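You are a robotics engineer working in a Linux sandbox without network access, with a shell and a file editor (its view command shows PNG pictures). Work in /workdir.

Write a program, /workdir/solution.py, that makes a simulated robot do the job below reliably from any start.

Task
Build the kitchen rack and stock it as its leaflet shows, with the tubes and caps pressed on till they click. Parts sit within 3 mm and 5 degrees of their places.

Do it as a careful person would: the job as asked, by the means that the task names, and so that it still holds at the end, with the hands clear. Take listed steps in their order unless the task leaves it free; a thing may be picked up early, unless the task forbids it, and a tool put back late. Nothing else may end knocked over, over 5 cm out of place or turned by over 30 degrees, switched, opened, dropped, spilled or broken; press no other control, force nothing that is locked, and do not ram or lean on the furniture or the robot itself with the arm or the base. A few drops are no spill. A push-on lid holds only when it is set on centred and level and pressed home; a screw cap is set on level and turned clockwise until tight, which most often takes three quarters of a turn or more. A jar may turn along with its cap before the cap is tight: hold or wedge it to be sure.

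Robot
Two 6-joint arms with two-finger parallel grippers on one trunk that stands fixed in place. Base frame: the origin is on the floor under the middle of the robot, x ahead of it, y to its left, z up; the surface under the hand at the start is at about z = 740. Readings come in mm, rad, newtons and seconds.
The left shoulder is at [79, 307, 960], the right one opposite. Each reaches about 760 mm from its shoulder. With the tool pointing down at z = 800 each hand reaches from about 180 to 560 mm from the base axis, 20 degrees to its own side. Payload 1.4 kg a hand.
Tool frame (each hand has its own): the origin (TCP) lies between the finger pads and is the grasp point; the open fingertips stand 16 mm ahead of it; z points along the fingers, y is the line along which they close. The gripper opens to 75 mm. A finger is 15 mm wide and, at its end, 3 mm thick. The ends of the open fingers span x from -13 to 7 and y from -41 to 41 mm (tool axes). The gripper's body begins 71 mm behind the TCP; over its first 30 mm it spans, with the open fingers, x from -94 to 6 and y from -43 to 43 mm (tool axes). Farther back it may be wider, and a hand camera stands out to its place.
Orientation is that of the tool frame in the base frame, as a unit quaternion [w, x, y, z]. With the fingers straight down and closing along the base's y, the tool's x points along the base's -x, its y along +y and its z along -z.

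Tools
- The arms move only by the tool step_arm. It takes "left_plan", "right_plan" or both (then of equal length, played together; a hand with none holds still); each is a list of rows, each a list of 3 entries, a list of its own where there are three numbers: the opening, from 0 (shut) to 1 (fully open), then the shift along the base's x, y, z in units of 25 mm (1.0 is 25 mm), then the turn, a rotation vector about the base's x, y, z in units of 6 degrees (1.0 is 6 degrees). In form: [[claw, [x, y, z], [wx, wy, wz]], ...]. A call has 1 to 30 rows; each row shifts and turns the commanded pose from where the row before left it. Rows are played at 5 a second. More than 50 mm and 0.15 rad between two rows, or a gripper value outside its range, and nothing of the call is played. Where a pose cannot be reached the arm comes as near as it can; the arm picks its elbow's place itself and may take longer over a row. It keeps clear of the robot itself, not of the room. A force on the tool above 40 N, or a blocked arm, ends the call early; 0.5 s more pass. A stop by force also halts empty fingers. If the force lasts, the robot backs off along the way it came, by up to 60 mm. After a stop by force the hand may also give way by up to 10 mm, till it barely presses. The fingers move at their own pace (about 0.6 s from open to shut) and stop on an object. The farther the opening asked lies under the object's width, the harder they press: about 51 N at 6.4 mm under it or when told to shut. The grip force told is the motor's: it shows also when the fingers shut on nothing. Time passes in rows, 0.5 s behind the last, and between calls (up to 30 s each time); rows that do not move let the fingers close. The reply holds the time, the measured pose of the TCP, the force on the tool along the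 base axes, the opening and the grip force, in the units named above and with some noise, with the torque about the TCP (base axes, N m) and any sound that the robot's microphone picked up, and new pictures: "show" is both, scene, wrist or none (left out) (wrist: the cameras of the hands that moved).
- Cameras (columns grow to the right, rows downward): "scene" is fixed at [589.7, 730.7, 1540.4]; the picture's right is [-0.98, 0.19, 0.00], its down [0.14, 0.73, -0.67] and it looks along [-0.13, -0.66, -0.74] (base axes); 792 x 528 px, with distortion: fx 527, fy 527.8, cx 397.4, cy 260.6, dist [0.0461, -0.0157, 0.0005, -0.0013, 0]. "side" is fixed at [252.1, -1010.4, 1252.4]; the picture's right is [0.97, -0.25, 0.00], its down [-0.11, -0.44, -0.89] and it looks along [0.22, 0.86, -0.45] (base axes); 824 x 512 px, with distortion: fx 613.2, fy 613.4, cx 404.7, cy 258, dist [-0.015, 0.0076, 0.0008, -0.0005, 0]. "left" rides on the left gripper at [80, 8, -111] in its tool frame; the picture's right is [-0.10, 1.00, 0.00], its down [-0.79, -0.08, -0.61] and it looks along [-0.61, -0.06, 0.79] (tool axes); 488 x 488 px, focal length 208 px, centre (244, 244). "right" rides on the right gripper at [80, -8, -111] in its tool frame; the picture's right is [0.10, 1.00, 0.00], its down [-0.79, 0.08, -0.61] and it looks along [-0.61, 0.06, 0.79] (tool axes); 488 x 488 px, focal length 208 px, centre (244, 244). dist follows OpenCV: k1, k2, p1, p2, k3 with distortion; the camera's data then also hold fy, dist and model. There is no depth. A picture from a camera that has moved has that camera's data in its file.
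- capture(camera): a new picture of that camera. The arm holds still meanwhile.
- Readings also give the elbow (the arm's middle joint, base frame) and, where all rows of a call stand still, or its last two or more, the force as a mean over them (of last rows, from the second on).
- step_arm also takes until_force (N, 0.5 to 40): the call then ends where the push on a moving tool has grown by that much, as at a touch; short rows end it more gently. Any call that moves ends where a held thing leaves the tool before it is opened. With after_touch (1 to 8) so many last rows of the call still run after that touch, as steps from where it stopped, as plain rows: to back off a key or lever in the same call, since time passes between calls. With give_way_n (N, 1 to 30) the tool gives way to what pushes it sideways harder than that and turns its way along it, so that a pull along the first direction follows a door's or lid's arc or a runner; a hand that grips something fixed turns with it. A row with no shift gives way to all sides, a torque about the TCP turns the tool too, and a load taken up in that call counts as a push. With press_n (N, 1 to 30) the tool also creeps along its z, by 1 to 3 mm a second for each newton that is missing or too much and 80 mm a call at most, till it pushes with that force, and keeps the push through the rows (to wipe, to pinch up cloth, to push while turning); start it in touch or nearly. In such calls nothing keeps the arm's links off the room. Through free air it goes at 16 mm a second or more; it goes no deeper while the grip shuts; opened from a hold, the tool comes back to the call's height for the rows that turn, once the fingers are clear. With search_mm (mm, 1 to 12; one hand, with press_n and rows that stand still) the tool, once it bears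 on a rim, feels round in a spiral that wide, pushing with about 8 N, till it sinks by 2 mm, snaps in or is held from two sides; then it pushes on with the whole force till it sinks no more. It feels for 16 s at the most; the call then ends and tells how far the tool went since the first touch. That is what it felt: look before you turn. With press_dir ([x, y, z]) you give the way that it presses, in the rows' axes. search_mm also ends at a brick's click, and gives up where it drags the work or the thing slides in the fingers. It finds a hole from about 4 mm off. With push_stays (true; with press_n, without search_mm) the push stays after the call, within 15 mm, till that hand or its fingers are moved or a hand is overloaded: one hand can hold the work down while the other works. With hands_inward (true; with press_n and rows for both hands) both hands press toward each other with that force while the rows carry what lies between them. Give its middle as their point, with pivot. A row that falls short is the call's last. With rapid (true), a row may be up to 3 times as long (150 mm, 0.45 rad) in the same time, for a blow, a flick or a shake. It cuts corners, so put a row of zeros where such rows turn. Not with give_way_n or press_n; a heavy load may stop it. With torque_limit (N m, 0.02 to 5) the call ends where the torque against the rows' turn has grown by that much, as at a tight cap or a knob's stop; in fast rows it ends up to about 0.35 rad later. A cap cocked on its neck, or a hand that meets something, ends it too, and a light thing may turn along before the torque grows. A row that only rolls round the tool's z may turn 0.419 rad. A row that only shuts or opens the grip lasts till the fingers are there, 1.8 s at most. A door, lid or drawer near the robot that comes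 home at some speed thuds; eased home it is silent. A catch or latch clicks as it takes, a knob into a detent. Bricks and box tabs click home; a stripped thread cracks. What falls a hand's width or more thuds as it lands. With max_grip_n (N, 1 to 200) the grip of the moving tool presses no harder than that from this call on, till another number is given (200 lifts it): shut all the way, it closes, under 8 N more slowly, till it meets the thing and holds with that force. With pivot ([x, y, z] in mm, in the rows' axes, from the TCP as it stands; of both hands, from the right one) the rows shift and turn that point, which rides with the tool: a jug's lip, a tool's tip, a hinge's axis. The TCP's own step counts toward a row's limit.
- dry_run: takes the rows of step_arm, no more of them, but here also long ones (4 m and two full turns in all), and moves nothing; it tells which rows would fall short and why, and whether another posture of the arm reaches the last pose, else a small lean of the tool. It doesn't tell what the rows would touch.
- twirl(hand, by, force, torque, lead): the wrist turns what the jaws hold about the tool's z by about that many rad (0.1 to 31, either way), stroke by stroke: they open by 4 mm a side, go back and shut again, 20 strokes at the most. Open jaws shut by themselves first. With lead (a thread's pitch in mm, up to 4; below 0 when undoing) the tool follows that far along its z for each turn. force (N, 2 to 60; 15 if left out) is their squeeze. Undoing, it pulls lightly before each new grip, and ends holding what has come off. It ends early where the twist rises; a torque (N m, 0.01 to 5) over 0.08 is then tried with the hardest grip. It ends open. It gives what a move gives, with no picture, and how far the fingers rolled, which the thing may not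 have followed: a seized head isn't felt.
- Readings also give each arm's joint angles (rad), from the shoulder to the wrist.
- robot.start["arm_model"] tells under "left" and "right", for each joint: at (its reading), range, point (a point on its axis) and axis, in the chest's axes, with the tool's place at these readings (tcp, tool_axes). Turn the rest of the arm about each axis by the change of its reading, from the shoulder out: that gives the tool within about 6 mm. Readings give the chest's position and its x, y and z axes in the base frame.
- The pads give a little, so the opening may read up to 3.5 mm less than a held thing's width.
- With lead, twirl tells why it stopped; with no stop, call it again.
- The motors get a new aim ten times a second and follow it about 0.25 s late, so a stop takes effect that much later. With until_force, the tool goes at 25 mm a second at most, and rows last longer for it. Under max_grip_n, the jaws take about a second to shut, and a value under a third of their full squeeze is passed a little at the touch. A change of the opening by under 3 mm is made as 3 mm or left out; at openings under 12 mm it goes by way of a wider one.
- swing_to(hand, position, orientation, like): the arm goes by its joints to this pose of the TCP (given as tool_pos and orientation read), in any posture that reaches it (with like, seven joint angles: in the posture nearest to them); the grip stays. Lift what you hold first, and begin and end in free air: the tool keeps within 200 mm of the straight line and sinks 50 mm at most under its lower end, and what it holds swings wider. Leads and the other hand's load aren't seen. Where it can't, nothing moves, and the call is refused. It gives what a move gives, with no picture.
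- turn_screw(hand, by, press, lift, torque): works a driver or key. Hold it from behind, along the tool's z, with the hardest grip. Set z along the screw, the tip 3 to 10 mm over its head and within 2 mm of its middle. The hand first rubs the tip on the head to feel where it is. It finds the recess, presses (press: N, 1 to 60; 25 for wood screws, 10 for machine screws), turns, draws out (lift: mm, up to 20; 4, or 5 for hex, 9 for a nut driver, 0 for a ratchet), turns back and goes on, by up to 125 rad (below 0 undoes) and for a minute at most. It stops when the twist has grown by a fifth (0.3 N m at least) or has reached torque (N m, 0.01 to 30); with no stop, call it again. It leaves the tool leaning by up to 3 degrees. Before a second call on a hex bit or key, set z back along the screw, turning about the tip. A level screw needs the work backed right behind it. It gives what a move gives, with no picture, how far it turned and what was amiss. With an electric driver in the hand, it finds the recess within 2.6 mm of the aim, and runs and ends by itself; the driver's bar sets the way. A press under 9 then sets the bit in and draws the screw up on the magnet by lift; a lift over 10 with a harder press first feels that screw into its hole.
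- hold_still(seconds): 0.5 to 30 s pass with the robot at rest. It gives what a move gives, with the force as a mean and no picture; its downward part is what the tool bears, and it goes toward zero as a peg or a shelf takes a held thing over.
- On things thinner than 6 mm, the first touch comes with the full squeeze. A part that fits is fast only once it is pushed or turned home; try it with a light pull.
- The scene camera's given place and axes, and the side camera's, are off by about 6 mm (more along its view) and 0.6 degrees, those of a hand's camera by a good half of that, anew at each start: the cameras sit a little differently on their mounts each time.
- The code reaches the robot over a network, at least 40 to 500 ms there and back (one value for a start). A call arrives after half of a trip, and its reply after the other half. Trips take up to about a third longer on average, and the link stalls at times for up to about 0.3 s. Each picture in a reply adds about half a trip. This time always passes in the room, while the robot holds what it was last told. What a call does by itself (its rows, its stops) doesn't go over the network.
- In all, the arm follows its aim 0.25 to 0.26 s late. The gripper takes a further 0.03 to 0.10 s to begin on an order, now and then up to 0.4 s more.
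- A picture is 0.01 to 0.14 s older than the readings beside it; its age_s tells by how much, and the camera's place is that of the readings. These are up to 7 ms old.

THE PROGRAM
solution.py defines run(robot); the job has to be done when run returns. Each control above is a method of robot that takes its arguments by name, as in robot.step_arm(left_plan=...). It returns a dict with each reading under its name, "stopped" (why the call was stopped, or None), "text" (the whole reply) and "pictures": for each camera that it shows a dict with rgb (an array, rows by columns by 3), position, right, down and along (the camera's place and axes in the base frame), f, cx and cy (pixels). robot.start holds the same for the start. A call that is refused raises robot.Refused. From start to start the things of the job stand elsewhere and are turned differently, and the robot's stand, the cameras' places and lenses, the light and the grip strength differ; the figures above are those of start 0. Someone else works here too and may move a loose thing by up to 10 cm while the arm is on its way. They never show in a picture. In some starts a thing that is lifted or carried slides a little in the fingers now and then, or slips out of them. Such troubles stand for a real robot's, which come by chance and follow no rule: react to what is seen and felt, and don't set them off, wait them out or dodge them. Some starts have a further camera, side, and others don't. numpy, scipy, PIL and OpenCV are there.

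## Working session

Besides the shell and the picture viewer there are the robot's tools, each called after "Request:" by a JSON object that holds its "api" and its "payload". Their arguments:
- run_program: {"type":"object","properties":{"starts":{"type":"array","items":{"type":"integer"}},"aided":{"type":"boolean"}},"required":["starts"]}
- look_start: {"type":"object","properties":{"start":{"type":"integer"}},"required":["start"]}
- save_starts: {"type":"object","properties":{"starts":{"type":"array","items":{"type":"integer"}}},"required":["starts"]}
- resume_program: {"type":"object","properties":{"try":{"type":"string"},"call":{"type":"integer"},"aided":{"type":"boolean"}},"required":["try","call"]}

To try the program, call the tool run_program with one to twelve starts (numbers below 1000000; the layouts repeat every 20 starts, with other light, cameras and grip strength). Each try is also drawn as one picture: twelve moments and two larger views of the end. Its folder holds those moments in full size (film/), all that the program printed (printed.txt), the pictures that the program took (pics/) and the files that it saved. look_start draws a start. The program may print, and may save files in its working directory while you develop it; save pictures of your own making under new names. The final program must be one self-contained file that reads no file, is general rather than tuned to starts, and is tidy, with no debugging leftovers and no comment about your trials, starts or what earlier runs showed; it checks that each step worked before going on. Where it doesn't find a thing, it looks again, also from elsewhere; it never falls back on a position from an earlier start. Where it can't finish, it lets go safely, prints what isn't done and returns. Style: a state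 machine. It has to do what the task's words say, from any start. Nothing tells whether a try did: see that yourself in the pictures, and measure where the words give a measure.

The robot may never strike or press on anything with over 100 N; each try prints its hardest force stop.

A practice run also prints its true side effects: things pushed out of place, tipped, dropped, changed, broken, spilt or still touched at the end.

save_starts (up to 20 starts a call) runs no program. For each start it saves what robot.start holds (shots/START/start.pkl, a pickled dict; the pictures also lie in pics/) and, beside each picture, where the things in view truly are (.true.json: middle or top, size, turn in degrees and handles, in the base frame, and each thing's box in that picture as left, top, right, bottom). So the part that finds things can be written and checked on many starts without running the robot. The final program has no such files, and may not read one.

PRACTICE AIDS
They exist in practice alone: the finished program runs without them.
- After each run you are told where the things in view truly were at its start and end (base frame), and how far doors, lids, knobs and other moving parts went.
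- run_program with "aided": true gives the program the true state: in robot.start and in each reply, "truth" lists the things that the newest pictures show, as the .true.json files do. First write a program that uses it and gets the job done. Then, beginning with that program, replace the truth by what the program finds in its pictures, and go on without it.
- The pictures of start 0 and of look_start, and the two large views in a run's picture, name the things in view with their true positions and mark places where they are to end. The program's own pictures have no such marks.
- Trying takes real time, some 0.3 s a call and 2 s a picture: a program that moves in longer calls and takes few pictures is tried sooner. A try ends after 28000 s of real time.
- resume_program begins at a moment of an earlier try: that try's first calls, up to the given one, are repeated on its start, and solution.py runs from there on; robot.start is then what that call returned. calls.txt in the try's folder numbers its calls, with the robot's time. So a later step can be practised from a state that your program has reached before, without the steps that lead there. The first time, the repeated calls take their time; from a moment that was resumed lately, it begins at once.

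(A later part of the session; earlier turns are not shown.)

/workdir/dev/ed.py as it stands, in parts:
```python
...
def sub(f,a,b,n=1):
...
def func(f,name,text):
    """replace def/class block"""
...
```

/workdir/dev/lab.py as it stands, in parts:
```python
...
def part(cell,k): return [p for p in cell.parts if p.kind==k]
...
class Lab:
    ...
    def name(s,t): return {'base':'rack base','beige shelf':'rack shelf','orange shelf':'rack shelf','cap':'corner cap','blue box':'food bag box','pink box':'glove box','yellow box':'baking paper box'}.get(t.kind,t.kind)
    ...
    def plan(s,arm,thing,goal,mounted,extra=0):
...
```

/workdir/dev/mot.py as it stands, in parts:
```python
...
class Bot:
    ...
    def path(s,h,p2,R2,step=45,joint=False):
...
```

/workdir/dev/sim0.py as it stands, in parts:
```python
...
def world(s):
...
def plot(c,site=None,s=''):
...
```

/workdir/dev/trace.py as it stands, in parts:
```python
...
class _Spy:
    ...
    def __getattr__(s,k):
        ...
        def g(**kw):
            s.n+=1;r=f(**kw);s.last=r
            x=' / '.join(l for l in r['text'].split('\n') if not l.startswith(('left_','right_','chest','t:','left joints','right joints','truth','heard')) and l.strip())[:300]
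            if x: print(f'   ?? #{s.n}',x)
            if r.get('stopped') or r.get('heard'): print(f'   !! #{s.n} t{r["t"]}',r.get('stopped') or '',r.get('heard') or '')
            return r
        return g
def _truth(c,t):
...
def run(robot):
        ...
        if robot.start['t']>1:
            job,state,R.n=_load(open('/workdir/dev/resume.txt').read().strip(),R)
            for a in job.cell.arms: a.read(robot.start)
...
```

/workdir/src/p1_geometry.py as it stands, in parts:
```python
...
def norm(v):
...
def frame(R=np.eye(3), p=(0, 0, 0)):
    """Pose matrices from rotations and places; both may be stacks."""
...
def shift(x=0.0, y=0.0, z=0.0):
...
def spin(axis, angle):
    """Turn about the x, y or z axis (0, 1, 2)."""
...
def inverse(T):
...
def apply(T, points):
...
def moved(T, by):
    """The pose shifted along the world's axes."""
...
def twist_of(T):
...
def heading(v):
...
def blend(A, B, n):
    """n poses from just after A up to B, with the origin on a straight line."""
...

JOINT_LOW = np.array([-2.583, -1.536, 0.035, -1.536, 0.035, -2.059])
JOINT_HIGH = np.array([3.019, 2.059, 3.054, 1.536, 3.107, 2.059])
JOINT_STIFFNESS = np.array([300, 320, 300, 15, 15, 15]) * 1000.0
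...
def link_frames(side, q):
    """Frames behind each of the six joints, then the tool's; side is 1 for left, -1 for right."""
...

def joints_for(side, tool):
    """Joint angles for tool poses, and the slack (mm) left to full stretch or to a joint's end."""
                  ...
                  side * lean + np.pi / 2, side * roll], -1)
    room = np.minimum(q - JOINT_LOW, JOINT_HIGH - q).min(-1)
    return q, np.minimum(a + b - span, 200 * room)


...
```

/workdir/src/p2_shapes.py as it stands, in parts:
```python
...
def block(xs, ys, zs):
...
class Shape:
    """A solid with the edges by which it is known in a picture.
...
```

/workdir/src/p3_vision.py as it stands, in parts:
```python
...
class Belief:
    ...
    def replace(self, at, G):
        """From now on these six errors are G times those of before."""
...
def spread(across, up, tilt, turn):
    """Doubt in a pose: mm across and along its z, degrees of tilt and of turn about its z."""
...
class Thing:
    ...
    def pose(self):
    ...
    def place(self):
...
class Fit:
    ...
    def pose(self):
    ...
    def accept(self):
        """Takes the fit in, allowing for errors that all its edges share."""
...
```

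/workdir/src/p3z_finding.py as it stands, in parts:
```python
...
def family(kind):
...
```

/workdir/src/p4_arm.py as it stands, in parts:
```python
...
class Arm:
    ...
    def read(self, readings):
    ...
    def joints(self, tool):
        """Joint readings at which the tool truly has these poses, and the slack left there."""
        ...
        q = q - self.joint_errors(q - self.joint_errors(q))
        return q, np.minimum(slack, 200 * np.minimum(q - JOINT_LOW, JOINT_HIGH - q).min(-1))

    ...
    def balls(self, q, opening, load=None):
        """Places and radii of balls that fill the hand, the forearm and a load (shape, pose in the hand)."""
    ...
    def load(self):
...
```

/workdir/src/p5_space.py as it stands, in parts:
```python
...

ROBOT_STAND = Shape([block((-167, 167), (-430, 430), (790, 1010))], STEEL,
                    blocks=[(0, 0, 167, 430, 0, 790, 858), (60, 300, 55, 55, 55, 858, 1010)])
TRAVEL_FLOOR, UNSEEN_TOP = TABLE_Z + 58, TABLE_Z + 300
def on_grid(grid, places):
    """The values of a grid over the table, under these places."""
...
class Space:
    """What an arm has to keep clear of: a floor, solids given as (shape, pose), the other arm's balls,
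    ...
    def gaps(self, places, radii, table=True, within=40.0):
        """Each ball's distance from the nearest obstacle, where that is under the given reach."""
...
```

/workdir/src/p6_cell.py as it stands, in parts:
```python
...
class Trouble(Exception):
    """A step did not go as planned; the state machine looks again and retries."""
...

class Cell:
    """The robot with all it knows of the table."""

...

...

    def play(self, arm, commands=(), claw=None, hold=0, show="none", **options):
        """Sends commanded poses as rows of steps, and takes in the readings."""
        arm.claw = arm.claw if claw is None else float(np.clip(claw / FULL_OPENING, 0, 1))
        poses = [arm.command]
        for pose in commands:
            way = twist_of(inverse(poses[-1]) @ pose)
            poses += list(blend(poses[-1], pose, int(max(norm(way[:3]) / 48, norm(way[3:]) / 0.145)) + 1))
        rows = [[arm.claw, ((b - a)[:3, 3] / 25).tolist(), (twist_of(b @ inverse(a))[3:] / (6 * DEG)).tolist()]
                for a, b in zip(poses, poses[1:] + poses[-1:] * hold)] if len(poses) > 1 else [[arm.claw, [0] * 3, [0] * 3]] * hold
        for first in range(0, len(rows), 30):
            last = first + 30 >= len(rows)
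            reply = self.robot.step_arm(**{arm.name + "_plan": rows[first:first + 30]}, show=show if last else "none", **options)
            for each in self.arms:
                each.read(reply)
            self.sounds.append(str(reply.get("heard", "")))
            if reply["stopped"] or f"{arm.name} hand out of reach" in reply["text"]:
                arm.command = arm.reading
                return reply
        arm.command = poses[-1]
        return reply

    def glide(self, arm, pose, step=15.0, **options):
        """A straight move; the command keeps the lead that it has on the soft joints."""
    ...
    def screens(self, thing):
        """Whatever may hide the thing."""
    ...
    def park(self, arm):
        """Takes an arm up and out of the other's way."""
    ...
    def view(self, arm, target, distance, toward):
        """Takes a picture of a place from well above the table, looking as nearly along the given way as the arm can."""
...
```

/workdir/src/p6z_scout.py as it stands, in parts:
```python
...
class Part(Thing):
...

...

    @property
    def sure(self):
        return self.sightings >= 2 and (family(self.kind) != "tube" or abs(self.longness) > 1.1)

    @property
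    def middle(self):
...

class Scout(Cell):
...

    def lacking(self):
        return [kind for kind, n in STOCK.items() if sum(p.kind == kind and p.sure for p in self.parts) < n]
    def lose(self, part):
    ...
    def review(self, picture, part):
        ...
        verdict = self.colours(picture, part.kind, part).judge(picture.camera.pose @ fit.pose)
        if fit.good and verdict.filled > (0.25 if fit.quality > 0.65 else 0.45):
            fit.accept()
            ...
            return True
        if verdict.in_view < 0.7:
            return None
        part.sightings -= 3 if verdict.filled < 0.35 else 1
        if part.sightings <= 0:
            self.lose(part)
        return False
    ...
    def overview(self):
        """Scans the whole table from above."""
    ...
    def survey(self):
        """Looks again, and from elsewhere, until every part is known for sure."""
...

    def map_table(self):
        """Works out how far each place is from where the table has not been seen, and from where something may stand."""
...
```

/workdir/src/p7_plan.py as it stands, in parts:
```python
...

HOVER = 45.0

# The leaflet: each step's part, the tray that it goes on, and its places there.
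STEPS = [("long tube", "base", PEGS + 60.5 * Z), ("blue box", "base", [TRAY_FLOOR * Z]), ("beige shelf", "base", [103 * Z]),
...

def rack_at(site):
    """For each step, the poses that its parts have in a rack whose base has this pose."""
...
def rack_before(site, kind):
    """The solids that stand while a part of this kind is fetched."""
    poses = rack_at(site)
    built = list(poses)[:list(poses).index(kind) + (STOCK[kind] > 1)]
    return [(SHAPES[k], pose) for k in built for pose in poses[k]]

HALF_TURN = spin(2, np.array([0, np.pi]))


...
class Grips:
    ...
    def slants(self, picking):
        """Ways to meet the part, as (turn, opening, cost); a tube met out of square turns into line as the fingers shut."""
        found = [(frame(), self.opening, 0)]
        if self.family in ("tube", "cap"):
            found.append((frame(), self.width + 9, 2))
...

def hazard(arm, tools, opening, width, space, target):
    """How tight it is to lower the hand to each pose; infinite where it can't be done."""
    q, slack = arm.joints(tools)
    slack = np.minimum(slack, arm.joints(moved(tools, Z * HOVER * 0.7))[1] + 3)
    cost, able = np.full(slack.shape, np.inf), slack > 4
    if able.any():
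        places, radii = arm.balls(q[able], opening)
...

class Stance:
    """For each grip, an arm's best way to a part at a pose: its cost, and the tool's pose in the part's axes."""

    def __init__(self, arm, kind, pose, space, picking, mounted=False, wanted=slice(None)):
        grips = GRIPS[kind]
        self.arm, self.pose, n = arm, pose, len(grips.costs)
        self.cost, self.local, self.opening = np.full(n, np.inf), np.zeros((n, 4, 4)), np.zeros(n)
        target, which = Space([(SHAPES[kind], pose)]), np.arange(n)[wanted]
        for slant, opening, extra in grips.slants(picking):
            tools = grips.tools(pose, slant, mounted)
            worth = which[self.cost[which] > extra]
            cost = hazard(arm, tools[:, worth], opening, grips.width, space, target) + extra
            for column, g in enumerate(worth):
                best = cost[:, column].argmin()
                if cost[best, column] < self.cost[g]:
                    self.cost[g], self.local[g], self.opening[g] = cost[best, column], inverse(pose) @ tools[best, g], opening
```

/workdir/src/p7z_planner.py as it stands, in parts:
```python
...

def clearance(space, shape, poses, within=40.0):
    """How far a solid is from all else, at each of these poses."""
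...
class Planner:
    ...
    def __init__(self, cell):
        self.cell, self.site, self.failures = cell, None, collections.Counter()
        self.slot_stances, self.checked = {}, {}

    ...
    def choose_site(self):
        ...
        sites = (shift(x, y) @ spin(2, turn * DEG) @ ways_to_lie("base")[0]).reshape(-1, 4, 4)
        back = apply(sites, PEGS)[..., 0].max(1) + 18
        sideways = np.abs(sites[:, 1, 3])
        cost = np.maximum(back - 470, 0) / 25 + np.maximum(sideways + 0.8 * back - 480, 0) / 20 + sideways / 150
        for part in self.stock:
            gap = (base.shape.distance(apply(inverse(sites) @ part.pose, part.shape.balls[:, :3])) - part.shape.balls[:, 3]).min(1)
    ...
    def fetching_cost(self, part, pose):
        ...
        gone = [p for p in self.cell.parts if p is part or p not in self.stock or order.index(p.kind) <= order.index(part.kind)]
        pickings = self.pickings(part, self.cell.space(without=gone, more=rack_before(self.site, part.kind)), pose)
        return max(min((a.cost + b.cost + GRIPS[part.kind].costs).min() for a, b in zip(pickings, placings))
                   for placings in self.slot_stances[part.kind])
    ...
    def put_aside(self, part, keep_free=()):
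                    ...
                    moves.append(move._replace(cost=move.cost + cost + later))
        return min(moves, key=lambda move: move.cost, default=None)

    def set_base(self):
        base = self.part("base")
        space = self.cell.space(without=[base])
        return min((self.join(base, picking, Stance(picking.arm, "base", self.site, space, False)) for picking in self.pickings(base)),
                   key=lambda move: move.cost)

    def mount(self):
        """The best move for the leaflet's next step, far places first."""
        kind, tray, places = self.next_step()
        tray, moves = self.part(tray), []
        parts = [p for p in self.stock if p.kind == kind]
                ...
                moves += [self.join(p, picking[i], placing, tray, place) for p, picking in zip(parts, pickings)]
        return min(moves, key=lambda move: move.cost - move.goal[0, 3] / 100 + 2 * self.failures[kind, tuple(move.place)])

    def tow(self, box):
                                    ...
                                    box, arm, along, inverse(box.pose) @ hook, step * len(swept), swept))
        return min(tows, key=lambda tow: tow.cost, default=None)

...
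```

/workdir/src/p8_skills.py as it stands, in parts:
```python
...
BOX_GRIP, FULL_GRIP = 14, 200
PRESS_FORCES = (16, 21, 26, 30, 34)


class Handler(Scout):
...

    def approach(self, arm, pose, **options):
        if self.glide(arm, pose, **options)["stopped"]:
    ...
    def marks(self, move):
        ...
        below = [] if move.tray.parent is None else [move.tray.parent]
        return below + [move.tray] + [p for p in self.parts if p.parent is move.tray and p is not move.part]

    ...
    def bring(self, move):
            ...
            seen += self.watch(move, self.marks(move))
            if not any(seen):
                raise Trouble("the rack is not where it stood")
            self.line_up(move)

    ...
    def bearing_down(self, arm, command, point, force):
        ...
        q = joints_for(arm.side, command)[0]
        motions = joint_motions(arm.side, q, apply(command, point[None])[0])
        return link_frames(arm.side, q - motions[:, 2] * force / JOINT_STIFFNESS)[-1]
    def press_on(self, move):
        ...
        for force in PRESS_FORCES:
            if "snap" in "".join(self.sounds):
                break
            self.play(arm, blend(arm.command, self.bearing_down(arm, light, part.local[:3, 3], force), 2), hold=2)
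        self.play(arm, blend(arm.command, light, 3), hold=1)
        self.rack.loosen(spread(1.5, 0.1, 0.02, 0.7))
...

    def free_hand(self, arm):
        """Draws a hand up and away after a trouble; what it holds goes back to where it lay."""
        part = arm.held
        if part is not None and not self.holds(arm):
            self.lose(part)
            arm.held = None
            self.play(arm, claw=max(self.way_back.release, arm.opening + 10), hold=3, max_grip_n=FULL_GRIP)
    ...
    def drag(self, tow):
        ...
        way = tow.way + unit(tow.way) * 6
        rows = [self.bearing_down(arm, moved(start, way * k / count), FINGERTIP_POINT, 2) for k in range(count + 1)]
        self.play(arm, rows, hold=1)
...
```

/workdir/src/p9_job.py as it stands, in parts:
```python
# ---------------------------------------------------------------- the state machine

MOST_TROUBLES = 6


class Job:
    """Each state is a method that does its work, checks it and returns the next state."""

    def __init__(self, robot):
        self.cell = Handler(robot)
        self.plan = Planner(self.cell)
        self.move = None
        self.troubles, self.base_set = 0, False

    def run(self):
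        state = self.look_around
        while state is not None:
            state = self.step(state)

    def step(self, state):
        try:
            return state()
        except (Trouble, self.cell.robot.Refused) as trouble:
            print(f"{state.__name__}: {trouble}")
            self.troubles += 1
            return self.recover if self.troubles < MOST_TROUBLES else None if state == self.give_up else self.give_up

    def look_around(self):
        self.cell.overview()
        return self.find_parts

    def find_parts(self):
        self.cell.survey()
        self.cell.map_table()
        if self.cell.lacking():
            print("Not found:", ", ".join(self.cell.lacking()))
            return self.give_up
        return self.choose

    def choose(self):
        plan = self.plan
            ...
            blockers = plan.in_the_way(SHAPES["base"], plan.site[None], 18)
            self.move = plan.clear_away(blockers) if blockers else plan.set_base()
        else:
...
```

```bash
cd /workdir; python3 dev/sh.py 024_2 406 424 1 | cut -c1-330; sed -n 410,419p runs/024_start2/calls.txt | cut -c1-200; grep -h '??' runs/02[2-4]_start*/log.txt | cut -c1-260 | head -20
```

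```text
 L406 short tu q0.89 s0.8 [0.3 0 0.1][0 -0.4 0] T[-7 2 -2]t5/1 +3
 L409 short tu q0.85 s1.0 [0.5 0 0.2][0 -0.3 0] T[-7 2 -2]t6/0 +3
== #409 t707.3 fit
 #410 t708.5 miss [0.9 2.6 15.5] [1.2 -0.6 0.3] lead [1.1 -2.1 -9.3] F[-0.9 -1.4 5.7] w21.1 g52.1
 #411 t709.5 miss [1.3 1.3 4] [0.7 -0.4 0.1] lead [-1.1 -3.1 -11.5] F[-0.3 2.5 3.4] w21.1 g52.3
 ?? #412 right hand out of reach, approached as far as the arm can: row 1 (row 1: the arm would meet the robot's body; short by 9.0 mm and 0.035 rad)
 #412 t710.3 miss [0.2 -2.2 1.2] [0.1 -0.5 0.1] lead [0 0 0] F[0 5.1 0.2] w21.1 g52.2
 ?? #413 right hand out of reach, approached as far as the arm can: row 1 (row 1: the arm would meet the robot's body; short by 25.0 mm and 0.087 rad)
 #413 t711.1 miss [0.2 -2.3 1] [0 -0.5 0.1] lead [0 0 0] F[0.6 4.5 1.5] w21.1 g51.9
 ?? #414 right hand out of reach, approached as far as the arm can: row 1 (row 1: the arm would meet the robot's body; short by 30.0 mm and 0.105 rad)
 #414 t711.9 miss [0.2 -2.3 1] [0 -0.5 0.1] lead [0 0 0] F[0.7 4.1 0.8] w21.1 g52.2
 ?? #415 right hand out of reach, approached as far as the arm can: row 1 (row 1: the arm would meet the robot's body; short by 34.0 mm and 0.122 rad)
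 #415 t712.7 miss [0.2 -2.3 1] [0 -0.5 0.1] lead [0 0 0] F[0.4 5 1.1] w21.1 g51.5
 ?? #416 right hand out of reach, approached as far as the arm can: row 1 (row 1: the arm would meet the robot's body; short by 39.0 mm and 0.14 rad)
 #416 t713.5 miss [0.3 -2.3 0.8] [-0.1 -0.4 0.1] lead [0 0 0] F[0.8 5.4 1.6] w21.1 g51.9
 !! #417 t714.9 snap
 #417 t714.9 miss [0.9 2.1 -1.7] [-0.2 -0.9 0.8] lead [0.9 -4.6 -6.3] F[-4.2 -4.8 10.5] w21.1 g52.0
== #417 t714.9 release
 #418 t716.3 miss [-5.1 -16.1 -32.3] [-6.9 2.6 -0.3] lead [7 14.4 22.3] F[-2.1 -1.2 3] w40.0 g0.0
 L420 base q0.72 s2.3 [2.1 -2.3 -0.4][-0.2 -0.3 1] T[-9 3 -2]y1t0/0 +4
== #420 t718.9 choose
== #420 t718.9 take pink box right cost 0.8 from [ 526.5 -265.2  740. ] to [340.3  21.5 851.1] beige shelf grip 9 at [ 0.  0. 22.] open 75.0/75.0 z [0.12, -0.17, -0.98] -> z [0.2, 0.04, -0.98] x [-0.96, -0.18, -0.21] slack 66 81
 L422 orange s q0.78 s1.6 f0.74 [1.7 -1.1 -0.5][0.1 0 -0.1] T[-10 6 0]y-0t0/0 +2
 L424 orange s q0.81 s1.6 f0.68 [1 -0.7 -0.8][-0.1 0.1 0] T[-10 7 0]y-0t0/0 +1
410 708.5 s step_arm
411 709.5 s step_arm
412 710.3 s step_arm
413 711.1 s step_arm
414 711.9 s step_arm
415 712.7 s step_arm
416 713.5 s step_arm
417 714.9 s step_arm
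418 716.3 s step_arm
419 717.9 s step_arm
   ?? #1 right hand out of reach, approached as far as the arm can: row 10 (row 10: joint 4 at its end (1 is at the shoulder); short by 11.0 mm and 0.035 rad)
   ?? #10 left hand out of reach, approached as far as the arm can: row 12 (row 12: joint 4 at its end (1 is at the shoulder); short by 5.0 mm and 0.017 rad)
   ?? #1 right hand out of reach, approached as far as the arm can: row 10 (row 10: joint 4 at its end (1 is at the shoulder); short by 11.0 mm and 0.017 rad)
   ?? #4 right hand out of reach, approached as far as the arm can: row 3 (row 3: joint 4 at its end (1 is at the shoulder); short by 12.0 mm and 0.017 rad)
   ?? #7 right hand out of reach, approached as far as the arm can: row 1 (row 1: joint 4 at its end (1 is at the shoulder); short by 11.0 mm and 0.017 rad)
   ?? #10 right hand out of reach, approached as far as the arm can: row 1 (row 1: joint 4 at its end (1 is at the shoulder); short by 21.0 mm and 0.035 rad)
   ?? #14 right hand out of reach, approached as far as the arm can: row 1 (row 1: joint 4 at its end (1 is at the shoulder); short by 21.0 mm and 0.035 rad)
   ?? #16 right hand out of reach, approached as far as the arm can: row 1 (row 1: joint 4 at its end (1 is at the shoulder); short by 44.0 mm and 0.035 rad)
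   ?? #18 right hand out of reach, approached as far as the arm can: row 1 (row 1: joint 4 at its end (1 is at the shoulder); short by 28.0 mm and 0.07 rad)
   ?? #20 right hand out of reach, approached as far as the arm can: row 1 (row 1: joint 4 at its end (1 is at the shoulder); short by 14.0 mm and 0.105 rad)
   ?? #22 right hand out of reach, approached as far as the arm can: row 1 (row 1: joint 4 at its end (1 is at the shoulder); short by 23.0 mm and 0.105 rad)
   ?? #25 right hand out of reach, approached as far as the arm can: row 1 (row 1: joint 4 at its end (1 is at the shoulder); short by 36.0 mm and 0.052 rad)
   ?? #28 right hand out of reach, approached as far as the arm can: row 1 (row 1: joint 4 at its end (1 is at the shoulder); short by 22.0 mm and 0.035 rad)
   ?? #31 right hand out of reach, approached as far as the arm can: row 1 (row 1: joint 4 at its end (1 is at the shoulder); short by 32.0 mm and 0.052 rad)
   ?? #34 right hand out of reach, approached as far as the arm can: row 1 (row 1: joint 4 at its end (1 is at the shoulder); short by 34.0 mm and 0.052 rad)
   ?? #37 right hand out of reach, approached as far as the arm can: row 1 (row 1: joint 4 at its end (1 is at the shoulder); short by 33.0 mm and 0.052 rad)
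   ?? #40 right hand out of reach, approached as far as the arm can: row 1 (row 1: joint 4 at its end (1 is at the shoulder); short by 31.0 mm and 0.052 rad)
   ?? #43 right hand out of reach, approached as far as the arm can: row 1 (row 1: joint 4 at its end (1 is at the shoulder); short by 33.0 mm and 0.052 rad)
   ?? #46 right hand out of reach, approached as far as the arm can: row 1 (row 1: joint 4 at its end (1 is at the shoulder); short by 37.0 mm and 0.052 rad)
   ?? #49 right hand out of reach, approached as far as the arm can: row 1 (row 1: joint 4 at its end (1 is at the shoulder); short by 36.0 mm and 0.052 rad)
```

```bash
cd /workdir; cat > /tmp/e.py <<'P'
import sys; sys.path.insert(0,'/workdir/dev')
from ed import *
# --- kinematics
sub('p1','''JOINT_LOW = np.array([-2.583, -1.536, 0.035, -1.536, 0.035, -2.059])
JOINT_HIGH = np.array([3.019,''','''# The first joint is kept short of its end, where the arm would swing into the trunk.
JOINT_LOW = np.array([-2.583, -1.536, 0.035, -1.536, 0.035, -2.059])
JOINT_HIGH = np.array([1.12,''')
sub('p1','''    room = np.minimum(q - JOINT_LOW, JOINT_HIGH - q).min(-1)
    return q, np.minimum(a + b - span, 200 * room)''','''    return q, np.minimum(a + b - span, joint_slack(q))''')
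sub('p1','''def joints_for(side''','''def joint_slack(q):
    """About how far (mm) the hand can go before a joint is at its end."""
    return 200 * np.minimum(q - JOINT_LOW, JOINT_HIGH - q).min(-1)


def joints_for(side''')
func('p1','joint_motions','''
def bearing_down(side, q, point, force):
    """The joint angles to command, so that the soft joints bear down with a force at a point of the tool."""
    signs, links = (-side, 1, 1, 1, side, side), link_frames(side, q)
    at = links[-1][..., :3, :3] @ point + links[-1][..., :3, 3]
    lift = [s * np.cross(T[..., :3, k], at - T[..., :3, 3])[..., 2] for T, k, s in zip(links, (2, 1, 1, 1, 0, 2), signs)]
    return q - np.stack(lift, -1) * force / JOINT_STIFFNESS
''')
sub('p4','np.minimum(slack, 200 * np.minimum(q - JOINT_LOW, JOINT_HIGH - q).min(-1))','np.minimum(slack, joint_slack(q))')
sub('p5','''ROBOT_STAND = Shape([block((-167, 167), (-430, 430), (790, 1010))], STEEL,
                    blocks=[(0, 0, 167, 430, 0, 790, 858), (60, 300, 55, 55, 55, 858, 1010)])''','''ROBOT_STAND = Shape([block((-178, 178), (-440, 440), (780, 1020))], STEEL,
                    blocks=[(0, 0, 178, 440, 0, 780, 868), (60, 300, 70, 70, 70, 858, 1020)])''')
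# --- grips
sub('p7','HOVER = 45.0\n','HOVER = 45.0\nPRESS_FORCES = (16, 21, 26, 30, 34, 38, 42, 45)\n')
sub('p8','PRESS_FORCES = (16, 21, 26, 30, 34)\n','')
sub('p7','''for pose in poses[k]]

HALF_TURN = spin(2, np.array([0, np.pi]))
''','''for pose in poses[k]]
''')
sub('p7','HOVER = 45.0\n','HOVER = 45.0\nHALF_TURN = spin(2, np.array([0, np.pi]))\n')
sub('p7','''def hazard(arm, tools, opening, width, space, target):
    """How tight it is to lower the hand to each pose; infinite where it can't be done."""
    q, slack = arm.joints(tools)
    slack = np.minimum(slack, arm.joints(moved(tools, Z * HOVER * 0.7))[1] + 3)
    cost, able = np.full(slack.shape, np.inf), slack > 4
''','''def hazard(arm, tools, opening, width, space, target, pressing, least_slack):
    """How tight it is to lower the hand to each pose, and to press there; infinite where it can't be done."""
    q, slack = arm.joints(tools)
    slack = np.minimum(slack, arm.joints(moved(tools, Z * HOVER * 0.7))[1] + 3)
    cost, able = np.full(slack.shape, np.inf), slack > least_slack
    if pressing and able.any():
        pressed = bearing_down(arm.side, q[able], np.zeros(3), PRESS_FORCES[-3])
        from_stand = Space([(ROBOT_STAND, frame())]).gaps(*arm.balls(pressed, width), table=False).min(1)
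        able[able] = (from_stand > 5) & (joint_slack(pressed) > 0)
''')
func('p7','Stance','''
class Stance:
    """For each grip, an arm's best way to a part at a pose: its cost, and the tool's pose in the part's axes."""

    def __init__(self, arm, kind, pose, space, picking=False, pressing=False, least_slack=4.0):
        grips = GRIPS[kind]
        self.arm, self.pose, n = arm, pose, len(grips.costs)
        self.cost, self.local, self.opening = np.full(n, np.inf), np.zeros((n, 4, 4)), np.zeros(n)
        target = Space([(SHAPES[kind], pose)])
        for slant, opening, extra in grips.slants(picking):
            tools, worth = grips.tools(pose, slant), np.flatnonzero(self.cost > extra)
            cost = hazard(arm, tools[:, worth], opening, grips.width, space, target, pressing, least_slack) + extra
            for column, g in enumerate(worth):
                best = cost[:, column].argmin()
                if cost[best, column] < self.cost[g]:
                    self.cost[g], self.local[g], self.opening[g] = cost[best, column], inverse(pose) @ tools[best, g], opening
''')
func('p7','alike','''
    def alike(self, upright):
        """Turns that leave the part looking the same."""
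        round_about = spin(2, np.arange(0, 360, 12) * DEG)
        if self.family == "tube":
            over = spin(0, np.array([0, np.pi]))
            return (over[:, None] @ round_about).reshape(-1, 4, 4) if upright else over
        return round_about if self.family == "cap" else HALF_TURN
''')
func('p7','tools','''
    def tools(self, pose, slant):
        """The tool's poses for every symmetry and grip, with the part at the pose."""
        about = frame(p=self.points)
        return pose @ self.alike(abs(pose[2, 2]) > 0.7)[:, None] @ (about @ slant @ inverse(about) @ self.poses)
''')
P
python3 /tmp/e.py; grep -n "Stance(" src/p7z_planner.py; cat dev/site0.py
```

```text
53:        return [Stance(arm, part.kind, part.pose if pose is None else pose, space, True) for arm in self.cell.arms]
81:            self.slot_stances[kind] = [[Stance(arm, kind, pose, Space(solids + [(ROBOT_STAND, frame())]), False, STOCK[kind] > 1)
124:                move = self.join(part, picking, Stance(picking.arm, part.kind, pose, cell.space(without=[part]), False))
132:        return min((self.join(base, picking, Stance(picking.arm, "base", self.site, space, False)) for picking in self.pickings(base)),
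144:                placing = Stance(arm, kind, goal, self.cell.space(without=parts[:len(parts) == 1]), False, STOCK[kind] > 1)
from lab import *
class R: start=pickle.load(open(f'/workdir/shots/0/start.pkl','rb'))
c=Cell(R);L=c.arms[0];yaw=int(sys.argv[1])
for x,y in itertools.product((360,420,480,540),(-100,0,100)):
    site=shift(x,y,743)@spin(2,yaw*DEG);P=rack_at(site);out=[];t=time.time()
    for kind,poses in P.items():
        G=GRIPS[kind];o=[]
        for pose in poses:
            sp=c.space(more=[(s,q) for s,q in rack_before(site,kind) if norm(q[:3,3]-pose[:3,3])>1])
            E=Stance(L,kind,pose,sp,False,SHAPES[kind].radius<60);o.append(f'{(E.cost+G.costs).min():.0f}'.replace('inf','X'))
        out.append(kind[:2]+':'+','.join(o))
    print(yaw,x,y,*out,f'{time.time()-t:.0f}s',flush=True)
```

```bash
cd /workdir; cat > /tmp/e.py <<'P'
import sys; sys.path.insert(0,'/workdir/dev')
from ed import *
sub('p7','in grips.slants(picking):','in grips.slants(picking and abs(pose[2, 2]) < 0.7):')
func('p7z','pickings','''
    def pickings(self, part, space=None, pose=None, least_slack=4.0):
        space, pose = space or self.cell.space(without=[part]), part.pose if pose is None else pose
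        return [Stance(arm, part.kind, pose, space, picking=True, least_slack=least_slack) for arm in self.cell.arms]
''')
sub('p7z','frame())]), False, STOCK[kind] > 1)','frame())]), pressing=clicks(kind))')
sub('p7z','cell.space(without=[part]), False))','cell.space(without=[part])))')
sub('p7z','self.site, space, False))','self.site, space))')
sub('p7z','== 1]), False, STOCK[kind] > 1)','== 1]), pressing=clicks(kind))')
sub('p7z','part.kind)), pose)\n','part.kind)), pose, 16)\n')
sub('p7','''def rack_at(site):''','''def clicks(kind):
    """Whether a part of this kind is pressed onto a peg."""
    return family(kind) in ("tube", "cap")


def rack_at(site):''')
sub('p7','(STOCK[kind] > 1)]','clicks(kind)]')
sub('p7','if self.family in ("tube", "cap"):','if clicks(self.family):')
P
python3 /tmp/e.py; cat > dev/site0.py <<'P'
from lab import *
class R: start=pickle.load(open(f'/workdir/shots/0/start.pkl','rb'))
c=Cell(R);yaw=int(sys.argv[1])
for x,y in itertools.product((340,370,400,440),(0,60,120)):
    site=shift(x,y,743)@spin(2,yaw*DEG);P=rack_at(site);out=[];t=time.time()
    for kind,poses in P.items():
        if kind=='base' or 'box' in kind and 'yell' not in kind: continue
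        G=GRIPS[kind];o=[]
        for pose in poses:
            sp=c.space(more=[(s,q) for s,q in rack_before(site,kind) if norm(q[:3,3]-pose[:3,3])>1])
            o.append('/'.join(f'{(Stance(L,kind,pose,sp,pressing=clicks(kind)).cost+G.costs).min():.0f}'.replace('inf','X') for L in c.arms))
        out.append(kind[:2]+':'+' '.join(o))
    print(yaw,x,y,' | '.join(out),f'{time.time()-t:.0f}s',flush=True)
P
cd dev; (OMP_NUM_THREADS=1 python3 site0.py 0 > /tmp/s0.txt &  OMP_NUM_THREADS=1 python3 site0.py 90 > /tmp/s90.txt; wait); cat /tmp/s0.txt /tmp/s90.txt
```

```text
0 340 0 lo:0/0 0/0 0/0 0/0 | be:0/0 | sh:0/0 0/0 0/0 0/0 | or:0/0 | ca:2/2 2/2 2/2 2/2 | ye:0/0 1s
0 340 60 lo:0/0 0/0 0/0 0/0 | be:0/0 | sh:0/0 0/0 0/0 0/0 | or:0/0 | ca:2/2 2/2 2/2 2/2 | ye:0/1 1s
0 340 120 lo:0/0 0/0 0/0 0/0 | be:0/0 | sh:0/1 0/0 0/0 0/0 | or:0/0 | ca:2/2 2/2 2/2 2/2 | ye:0/4 1s
0 370 0 lo:0/0 0/0 0/0 0/0 | be:0/0 | sh:0/0 0/0 0/0 0/0 | or:0/0 | ca:2/2 2/2 2/2 2/2 | ye:0/0 1s
0 370 60 lo:0/0 0/0 0/0 0/0 | be:0/0 | sh:0/0 0/0 0/0 0/0 | or:0/0 | ca:2/2 2/2 2/2 2/2 | ye:0/1 1s
0 370 120 lo:0/0 0/0 0/0 0/0 | be:0/0 | sh:0/0 0/0 0/0 0/0 | or:0/0 | ca:2/2 2/2 2/2 2/2 | ye:0/4 1s
0 400 0 lo:0/0 0/0 0/0 0/0 | be:0/0 | sh:0/0 0/0 0/0 0/0 | or:0/0 | ca:2/2 2/2 2/2 2/2 | ye:0/0 1s
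0 400 60 lo:0/0 0/0 0/0 0/0 | be:0/0 | sh:0/0 0/0 0/0 0/0 | or:0/0 | ca:2/2 2/2 2/2 2/2 | ye:0/0 1s
0 400 120 lo:0/0 0/0 0/0 0/0 | be:0/0 | sh:0/0 0/1 0/0 0/0 | or:0/0 | ca:2/3 2/2 2/2 2/2 | ye:0/2 1s
0 440 0 lo:0/0 0/0 0/0 0/0 | be:0/0 | sh:0/0 0/0 0/0 0/0 | or:0/0 | ca:2/2 2/2 2/2 2/2 | ye:0/0 1s
0 440 60 lo:0/0 0/0 0/0 0/0 | be:0/0 | sh:0/0 0/0 0/0 0/0 | or:0/0 | ca:2/2 2/2 2/2 2/2 | ye:0/1 1s
0 440 120 lo:0/0 0/1 0/0 0/0 | be:0/0 | sh:0/0 0/0 0/0 0/0 | or:0/0 | ca:2/X 2/2 2/2 2/2 | ye:0/1 1s
90 340 0 lo:0/0 0/0 0/0 0/0 | be:0/0 | sh:0/0 0/0 0/0 0/0 | or:0/0 | ca:2/2 2/2 2/2 2/2 | ye:0/0 1s
90 340 60 lo:0/0 0/0 0/0 0/0 | be:0/0 | sh:0/0 0/0 0/0 0/0 | or:0/0 | ca:2/2 2/2 2/2 2/2 | ye:0/0 1s
90 340 120 lo:0/0 0/0 0/0 0/0 | be:0/0 | sh:0/0 0/0 0/0 0/0 | or:0/0 | ca:2/2 2/2 2/2 2/2 | ye:0/0 1s
90 370 0 lo:0/0 0/0 0/0 0/0 | be:0/0 | sh:0/0 0/0 0/0 0/0 | or:0/0 | ca:2/2 2/2 2/2 2/2 | ye:0/0 1s
90 370 60 lo:0/0 0/0 0/0 0/0 | be:0/0 | sh:0/0 0/0 0/0 0/0 | or:0/0 | ca:2/2 2/2 2/2 2/2 | ye:0/0 1s
90 370 120 lo:0/0 0/0 0/0 0/0 | be:0/0 | sh:0/0 0/0 0/0 0/0 | or:0/0 | ca:2/2 2/2 2/2 2/2 | ye:0/1 1s
90 400 0 lo:0/0 0/0 0/0 0/0 | be:0/0 | sh:0/0 0/0 0/0 0/0 | or:0/0 | ca:2/2 2/2 2/2 2/2 | ye:0/0 1s
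90 400 60 lo:0/0 0/0 0/0 0/0 | be:0/0 | sh:0/0 0/0 0/0 0/0 | or:0/0 | ca:2/2 2/2 2/2 2/2 | ye:0/0 1s
90 400 120 lo:0/0 0/0 0/0 0/0 | be:0/0 | sh:0/0 0/0 0/0 0/0 | or:0/0 | ca:2/2 2/2 2/2 2/3 | ye:0/1 1s
90 440 0 lo:0/0 0/0 0/0 0/0 | be:0/0 | sh:0/0 0/0 0/0 0/0 | or:0/0 | ca:2/2 2/2 2/2 2/2 | ye:0/0 1s
90 440 60 lo:0/0 0/0 0/0 0/0 | be:0/0 | sh:0/0 0/0 0/0 0/0 | or:0/0 | ca:2/2 2/2 2/2 2/2 | ye:0/1 1s
90 440 120 lo:0/0 0/0 0/0 0/0 | be:0/0 | sh:0/0 0/0 0/0 0/0 | or:0/0 | ca:2/2 2/2 2/2 2/X | ye:0/1 1s
```

```bash
cd /workdir; cat > /tmp/e.py <<'P'
import sys; sys.path.insert(0,'/workdir/dev')
from ed import *
sub('p6','''class Cell:
''','''def rows_of(arm, commands, hold=0):
    """Commanded poses as rows of steps that are short enough, followed by rows that stand still."""
    poses = [arm.command]
    for pose in commands:
        way = twist_of(inverse(poses[-1]) @ pose)
        poses += list(blend(poses[-1], pose, int(max(norm(way[:3]) / 48, norm(way[3:]) / 0.145)) + 1))
    poses += poses[-1:] * hold
    return [[arm.claw, ((b - a)[:3, 3] / 25).tolist(), (twist_of(b @ inverse(a))[3:] / (6 * DEG)).tolist()]
            for a, b in zip(poses, poses[1:])]


class Cell:
''')
func('p6','play','''
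    def play(self, arm, commands=(), claw=None, hold=0, show="none", **options):
        """Sends commanded poses to an arm, and takes in the readings."""
        arm.claw = arm.claw if claw is None else float(np.clip(claw / FULL_OPENING, 0, 1))
        rows = rows_of(arm, commands, hold)
        for first in range(0, len(rows), 30):
            last = first + 30 >= len(rows)
            reply = self.robot.step_arm(**{arm.name + "_plan": rows[first:first + 30]}, show=show if last else "none", **options)
            for each in self.arms:
                each.read(reply)
            self.sounds.append(str(reply.get("heard", "")))
            if reply["stopped"] or f"{arm.name} hand out of reach" in reply["text"]:
                arm.command = arm.reading
                return reply
        arm.command = [arm.command, *commands][-1]
        return reply

    def reaches(self, arm, commands):
        return "fall short" not in self.robot.dry_run(**{arm.name + "_plan": rows_of(arm, commands)})["text"]
''')
# ---- scout
sub('p6z','verdict.filled > (0.25 if fit.quality > 0.65 else 0.45)','verdict.filled > (0.2 if part.sure or fit.quality > 0.65 else 0.45)')
sub('p6z','''        if verdict.in_view < 0.7:
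            return None
        part.sightings -= 3 if verdict.filled < 0.35 else 1
        if part.sightings <= 0:
''','''        if verdict.in_view < 0.7 or self.carried_by(part):
            return None
        part.sightings = min(part.sightings - 1, 1)
        if part.sightings <= 0 or verdict.filled < 0.2:
''')
sub('p6z','''    def lacking(self):''','''    def carried_by(self, tray):
        return [p for p in self.parts if p.parent is tray]

    def lacking(self):''')
sub('p6z','''    def map_table(self):''','''    def find_rack(self, tray):
        """Seeks the rack around where it stood, by the edges of its top tray."""
        base, stood, fits = self.rack, self.rack.local, []
        for arm in sorted(self.arms, key=lambda arm: -arm.side * tray.place[1]):
            with contextlib.suppress(Trouble):
                picture = self.view(arm, tray.middle, 300, -Z)
                for x, y in sorted(itertools.product(range(-120, 121, 30), repeat=2), key=norm):
                    base.put(moved(stood, (x, y, 0)), spread(12, 0.2, 0.05, 10))
                    fit = Fit(picture, tray, self.screens(tray))
                    if fit.count > 30 and fit.quality > 0.68:
                        return fit.accept()
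        base.put(stood, spread(12, 0.2, 0.05, 10))

    def map_table(self):''')
sub('p6z','base, stood, fits = self.rack, self.rack.local, []','base, stood = self.rack, self.rack.local')
sub('p8','''    @property
    def rack(self):
        return next(p for p in self.parts if p.kind == "base")

''','')
sub('p6z','''    def carried_by(self, tray):''','''    @property
    def rack(self):
        return next(p for p in self.parts if p.kind == "base")

    def carried_by(self, tray):''')
# ---- skills
func('p8','bearing_down','''
    def pushing(self, arm, command, point, force):
        """The command that adds a downward force at a point of the tool."""
        return link_frames(arm.side, bearing_down(arm.side, joints_for(arm.side, command)[0], point, force))[-1]
''')
sub('p8','self.bearing_down(arm, moved(start','self.pushing(arm, moved(start')
sub('p8','''            if "snap" in "".join(self.sounds):
                break
            self.play(arm, blend(arm.command, self.bearing_down(arm, light, part.local[:3, 3], force), 2), hold=2)
''','''            push = blend(arm.command, self.pushing(arm, light, part.local[:3, 3], force), 2)
            if "snap" in "".join(self.sounds) or not self.reaches(arm, push) or self.play(arm, push, hold=2)["stopped"]:
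                break
''')
sub('p8','[p for p in self.parts if p.parent is move.tray and p is not move.part]','[p for p in self.carried_by(move.tray) if p is not move.part]')
sub('p8','''            if not any(seen):
                raise Trouble("the rack is not where it stood")''','''            if not any(seen):
                self.astray = move.tray
                raise Trouble("the rack is not where it stood")''')
sub('p8','''    def approach(self, arm, pose, **options):''','''    def __init__(self, robot):
        super().__init__(robot)
        self.way_back, self.astray = None, None

    def approach(self, arm, pose, **options):''')
sub('p8','''    def free_hand(self, arm):
        """Draws a hand up and away after a trouble; what it holds goes back to where it lay."""
        part = arm.held
        if part is not None and not self.holds(arm):
            self.lose(part)
''','''    def in_place(self, move):
        """Whether a part that was let go on the rack sits well within what the task allows."""
        miss = twist_of(inverse(shift(*move.place) @ move.turn) @ move.part.local)
        return clicks(move.part.kind) or (norm(miss[:2]) < 2.0 and abs(miss[2]) < 3 and norm(miss[3:]) < 3 * DEG)

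    def set_down(self, arm):
        """Lowers what a hand holds right where it is, and lets go."""
        lowest = apply(arm.held.pose, arm.held.shape.corners)[:, 2].min()
        self.glide(arm, moved(arm.pose, Z * (TABLE_Z - lowest)), step=6, until_force=12)
        self.play(arm, claw=arm.opening + 16, hold=3)
        arm.held = None
        self.glide(arm, moved(arm.pose, Z * HOVER))

    def free_hand(self, arm):
        """Draws a hand up and away after a trouble; what it holds goes back to where it lay."""
        self.play(arm, hold=2)
        if arm.held is not None and not self.holds(arm):
            self.lose(arm.held)
''')
# ---- planner
sub('p7z','''        back = apply(sites, PEGS)[..., 0].max(1) + 18
        sideways = np.abs(sites[:, 1, 3])
        cost = np.maximum(back - 470, 0) / 25 + np.maximum(sideways + 0.8 * back - 480, 0) / 20 + sideways / 150
''','''        pegs, sideways = apply(sites, PEGS)[..., 0], np.abs(sites[:, 1, 3])
        cost = (np.maximum(275 - pegs.min(1), 0) / 20 + np.maximum(pegs.max(1) - 460, 0) / 25
                + np.maximum(sideways + 0.8 * pegs.max(1) - 465, 0) / 20 + sideways / 150)
        for site in self.bad_sites:
            cost += np.interp(norm(sites[:, :3, 3] - site[:3, 3]), (30, 90), (6, 0))
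''')
sub('p7z','self.slot_stances, self.checked = {}, {}','self.slot_stances, self.checked, self.bad_sites = {}, {}, []')
func('p7z','set_base','''
    def set_base(self):
        """The move that brings the base to its site, or makes room for that; None if there is none."""
        base, blockers = self.part("base"), self.in_the_way(SHAPES["base"], self.site[None], 18)
        if blockers:
            return self.clear_away(blockers)
        space = self.cell.space(without=[base])
        return cheapest(self.join(base, picking, Stance(picking.arm, "base", self.site, space))
                        for picking in self.pickings(base)) or self.make_room(base)
''')
sub('p7z','''        return min(moves, key=lambda move: move.cost - move.goal[0, 3] / 100 + 2 * self.failures[kind, tuple(move.place)])''',
'''        return cheapest(move._replace(cost=move.cost - move.goal[0, 3] / 100 + 2 * self.failures[kind, tuple(move.place)]) for move in moves)''')
sub('p7z','return min(moves, key=lambda move: move.cost, default=None)','return cheapest(moves)')
sub('p7z','return min(tows, key=lambda tow: tow.cost, default=None)','return cheapest(tows)')
sub('p7z','''def clearance(space''','''def cheapest(moves):
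    return min((move for move in moves if np.isfinite(move.cost)), key=lambda move: move.cost, default=None)


def clearance(space''')
func('p7z','gather','''
    def make_room(self, part):
        return self.clear_away(set(self.in_the_way(part.shape, part.pose[None], 35)) - {part}, [(part.shape, part.pose)])

    def gather(self):
        """A move that brings an awkward part closer, or makes room for that; None if there is no need or no way."""
        for part in sorted(self.awkward(), key=lambda p: p.shape.radius):
            move = self.put_aside(part)
            if move is None and family(part.kind) == "box" and (move := self.tow(part)):
                blockers = set(self.in_the_way(part.shape, move.swept, 14)) - {part}
                if blockers:
                    move = self.clear_away(blockers, [(part.shape, pose) for pose in move.swept[::3]])
            if move is not None:
                return move
        return None

    def next_move(self):
        """What to do next; None if no way is seen."""
        base = self.part("base")
        if self.site is None:
            self.choose_site()
        off_site = norm(base.place - self.site[:3, 3]) + 120 * norm(np.cross(base.pose[:3, 0], self.site[:3, 0]))
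        if off_site > 35 and not self.cell.carried_by(base):
            move = self.set_base()
            if move is None:
                self.bad_sites.append(self.site)
                self.site = None
            return move
        if off_site > 8:
            self.settle_on(base.pose)
        move = self.gather() or self.mount()
        if move is None:
            self.checked.clear()
            needed = [p for p in self.stock if p.kind == self.next_step()[0]]
            move = self.gather() or next(filter(None, map(self.make_room, needed)), None)
        return move
''')
open('/workdir/src/p9_job.py','w').write('''# ---------------------------------------------------------------- the state machine

MOST_TROUBLES, MOST_MOVES = 30, 70


class Job:
    """Each state is a method that does its work, checks it and returns the next state."""

    def __init__(self, robot):
        self.cell = Handler(robot)
        self.plan = Planner(self.cell)
        self.move, self.unfound = None, set()
        self.troubles = self.moves = 0

    def run(self):
        state = self.look_around
        while state is not None:
            state = self.step(state)

    def step(self, state):
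        try:
            return state()
        except (Trouble, self.cell.robot.Refused) as trouble:
            print(f"{state.__name__}: {trouble}")
            self.troubles += 1
            return self.recover if self.troubles < MOST_TROUBLES else self.give_up

    def look_around(self):
        self.cell.overview()
        return self.find_parts

    def find_parts(self):
        self.cell.survey()
        self.cell.map_table()
        self.unfound = set(self.cell.lacking())
        return self.choose

    def choose(self):
        step = self.plan.next_step()
        if step is None:
            return self.finish
        if not self.unfound.issuperset(self.cell.lacking()):
            return self.find_parts
        if "base" in self.unfound or all(p.kind != step[0] for p in self.plan.stock):
            self.troubles += MOST_TROUBLES // 4
            raise Trouble("not found: " + ", ".join(sorted(self.unfound)))
        self.move, self.moves = self.plan.next_move(), self.moves + 1
        if self.moves > MOST_MOVES:
            return self.give_up
        if self.move is None:
            raise Trouble(f"no way to bring a {step[0]}")
        return self.tow if isinstance(self.move, Tow) else self.take

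    def tow(self):
        self.cell.drag(self.move)
        return self.choose

    def take(self):
        self.cell.take(self.move)
        return self.bring

    def bring(self):
        self.cell.bring(self.move)
        return self.fit

    def fit(self):
        cell, move = self.cell, self.move
        pressed = move.tray is not None and clicks(move.part.kind)
        for _ in range(3):
            if cell.press_on(move) if pressed else cell.lower(move):
                return self.release
            cell.line_up(move)
        raise Trouble(f"the {move.part.kind} does not go home")

    def release(self):
        move = self.move
        self.cell.release(move)
        if move.tray is not None and not self.cell.in_place(move):
            move.part.put(move.part.pose, spread(4, 3, 0.5, 2))
            raise Trouble(f"the {move.part.kind} is off its place")
        self.move = None
        return self.choose

    def recover(self):
        cell = self.cell
        if self.move is not None:
            self.plan.note_failure(self.move)
            self.move = None
        for arm in cell.arms:
            cell.free_hand(arm)
        if cell.astray is not None:
            cell.find_rack(cell.astray)
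            cell.astray = None
        return self.find_parts

    def finish(self):
        for arm in self.cell.arms:
            self.cell.park(arm)
        print("The rack is built and stocked.")

    def give_up(self):
        cell = self.cell
        for arm in cell.arms:
            with contextlib.suppress(Trouble, cell.robot.Refused):
                cell.free_hand(arm)
            with contextlib.suppress(Trouble, cell.robot.Refused):
                if arm.held is not None:
                    cell.set_down(arm)
                cell.park(arm)
        undone = [f"{len(places)} x {step[0]}" for step in STEPS if (places := self.plan.open_places(*step))]
        print("Not done: " + ", ".join(undone) if undone else "The rack is built and stocked.")


def run(robot):
    Job(robot).run()
''')
sub('/workdir/dev/trace.py',"s.n+=1;r=f(**kw);s.last=r\n","s.n+=1;r=f(**kw)\n            if k=='dry_run':\n                if 'fall short' in r['text']: print(f'   ?? #{s.n} dry',r['text'][:200])\n                return r\n            s.last=r\n")
P
python3 /tmp/e.py; cat > dev/sim1.py <<'P'
from sim0 import *
def sim(s,seed):
    c=world(s);P=Planner(c);t=time.time();out=[f'{s}/{seed}:'];rng=np.random.default_rng(seed);n=0;when=rng.integers(0,14) if seed else -1;bad=0
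    while P.next_step() and n<45:
        m=P.next_move();n+=1
        if m is None:
            out.append('NONE:'+P.next_step()[0]);bad+=1
            if bad>2: break
            continue
        if n==1: out.append(f'site {P.site[:2,3]} {heading(P.site[:3,0])/DEG:.0f}')
        if isinstance(m,Tow):
            H=m.box.pose@m.hook;out.append(f'TOW{m.box.kind[:2]}{m.arm.name[0].upper()}(sl{m.arm.joints(H)[1]:.0f} l{norm(m.way):.0f})');m.box.local=m.swept[-1];continue
        if n-1==when:
            for _ in range(200):
                a=rng.uniform(0,6.3);p=m.part;T=moved(p.pose,rng.uniform(60,100)*np.array([np.cos(a),np.sin(a),0]))
                if clearance(c.space(without=[p]),p.shape,T)>8 and on_grid(c.to_edge,T[None,:3,3])[0]>p.shape.radius and apply(T,p.shape.corners)[:,0].min()>210: p.local=T;out.append(f'*{p.kind[:2]}{T[:2,3].round()}');break
            continue
        if m.tray is None: m.part.local=m.goal;out.append(f'>{m.part.kind[:2]}{m.arm.name[0].upper()}{m.cost:.0f}')
        else: m.part.local=shift(*m.place);m.part.parent=m.tray;out.append(f'{m.arm.name[0].upper()}{m.cost+m.goal[0,3]/100:.0f}')
    cv2.imwrite(f'/tmp/sim{s:02d}.png',plot(c,s=s))
    print(*out,'OK' if not P.next_step() else 'FAILED',f'{time.time()-t:.0f}s',flush=True)
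seed=int(sys.argv[1])
for s in map(int,sys.argv[2:]): sim(s,seed and seed+s)
P
cd dev; (OMP_NUM_THREADS=1 python3 sim1.py 0 0 1 2 3 4 5 6 7 8 9 > /tmp/s0.txt 2>&1 &  OMP_NUM_THREADS=1 python3 sim1.py 0 10 11 12 13 14 15 16 17 18 19 > /tmp/s90.txt 2>&1; wait); cat /tmp/s0.txt /tmp/s90.txt
```

```text
0/0: site [340. 140.] 90 >baL1 NONE:long tube NONE:long tube NONE:long tube FAILED 4s
1/0: site [370.  90.] 0 >baL1 NONE:long tube NONE:long tube NONE:long tube FAILED 5s
2/0: site [410.   0.] 90 >baR1 >caR6 NONE:long tube NONE:long tube NONE:long tube FAILED 5s
3/0: site [350.   0.] 80 >baL1 NONE:long tube NONE:long tube NONE:long tube FAILED 4s
4/0: site [370.   0.] 0 >baL1 NONE:long tube NONE:long tube NONE:long tube FAILED 5s
5/0: site [350. -60.] 80 >baL1 NONE:long tube NONE:long tube NONE:long tube FAILED 4s
6/0: site [370.  70.] 0 >piR6 >baL1 NONE:long tube NONE:long tube NONE:long tube FAILED 5s
7/0: site [370.  40.] 0 >baL1 NONE:long tube NONE:long tube NONE:long tube FAILED 5s
8/0: site [370.   0.] 0 >caL5 >baR1 NONE:long tube NONE:long tube NONE:long tube FAILED 5s
9/0: site [340. 140.] 90 >piR5 >baL1 NONE:long tube NONE:long tube NONE:long tube FAILED 5s
10/0: site [ 340. -140.] 90 >piR5 >baR1 NONE:long tube NONE:long tube NONE:long tube FAILED 5s
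11/0: site [ 340. -140.] 90 >baR1 >caR5 NONE:long tube NONE:long tube NONE:long tube FAILED 6s
12/0: site [380. -10.] 100 >baL1 >orR22 NONE:long tube NONE:long tube NONE:long tube FAILED 4s
13/0: site [340. 140.] 90 >baL1 >orR12 NONE:long tube NONE:long tube NONE:long tube FAILED 4s
14/0: site [350. -60.] 80 >piR5 >baL1 NONE:long tube NONE:long tube NONE:long tube FAILED 4s
15/0: site [400. -40.] 90 >baR1 NONE:long tube NONE:long tube NONE:long tube FAILED 6s
16/0: site [340. 140.] 90 >caL6 >baL1 NONE:long tube NONE:long tube NONE:long tube FAILED 5s
17/0: site [400.  20.] 90 >baL1 NONE:long tube NONE:long tube NONE:long tube FAILED 5s
18/0: site [370.   0.] 0 >baR1 NONE:long tube NONE:long tube NONE:long tube FAILED 5s
19/0: site [340.   0.] 90 >baL1 >caL6 NONE:long tube NONE:long tube NONE:long tube FAILED 4s
```

```bash
cd /workdir/dev; cat > /tmp/a.py <<'P'
import sys; sys.path.insert(0,'/workdir/dev')
from sim0 import *
c=world(1);P=Planner(c);m=P.next_move();m.part.local=m.goal
print([(p.kind,p.sure) for p in c.parts])
P
OMP_NUM_THREADS=1 python3 /tmp/a.py
```

```text
[('base', True), ('beige shelf', True), ('orange shelf', True), ('blue box', True), ('pink box', True), ('yellow box', True), ('long tube', False), ('short tube', False), ('cap', True), ('long tube', False), ('short tube', False), ('cap', True), ('long tube', False), ('short tube', False), ('cap', True), ('long tube', False), ('short tube', False), ('cap', True)]
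```

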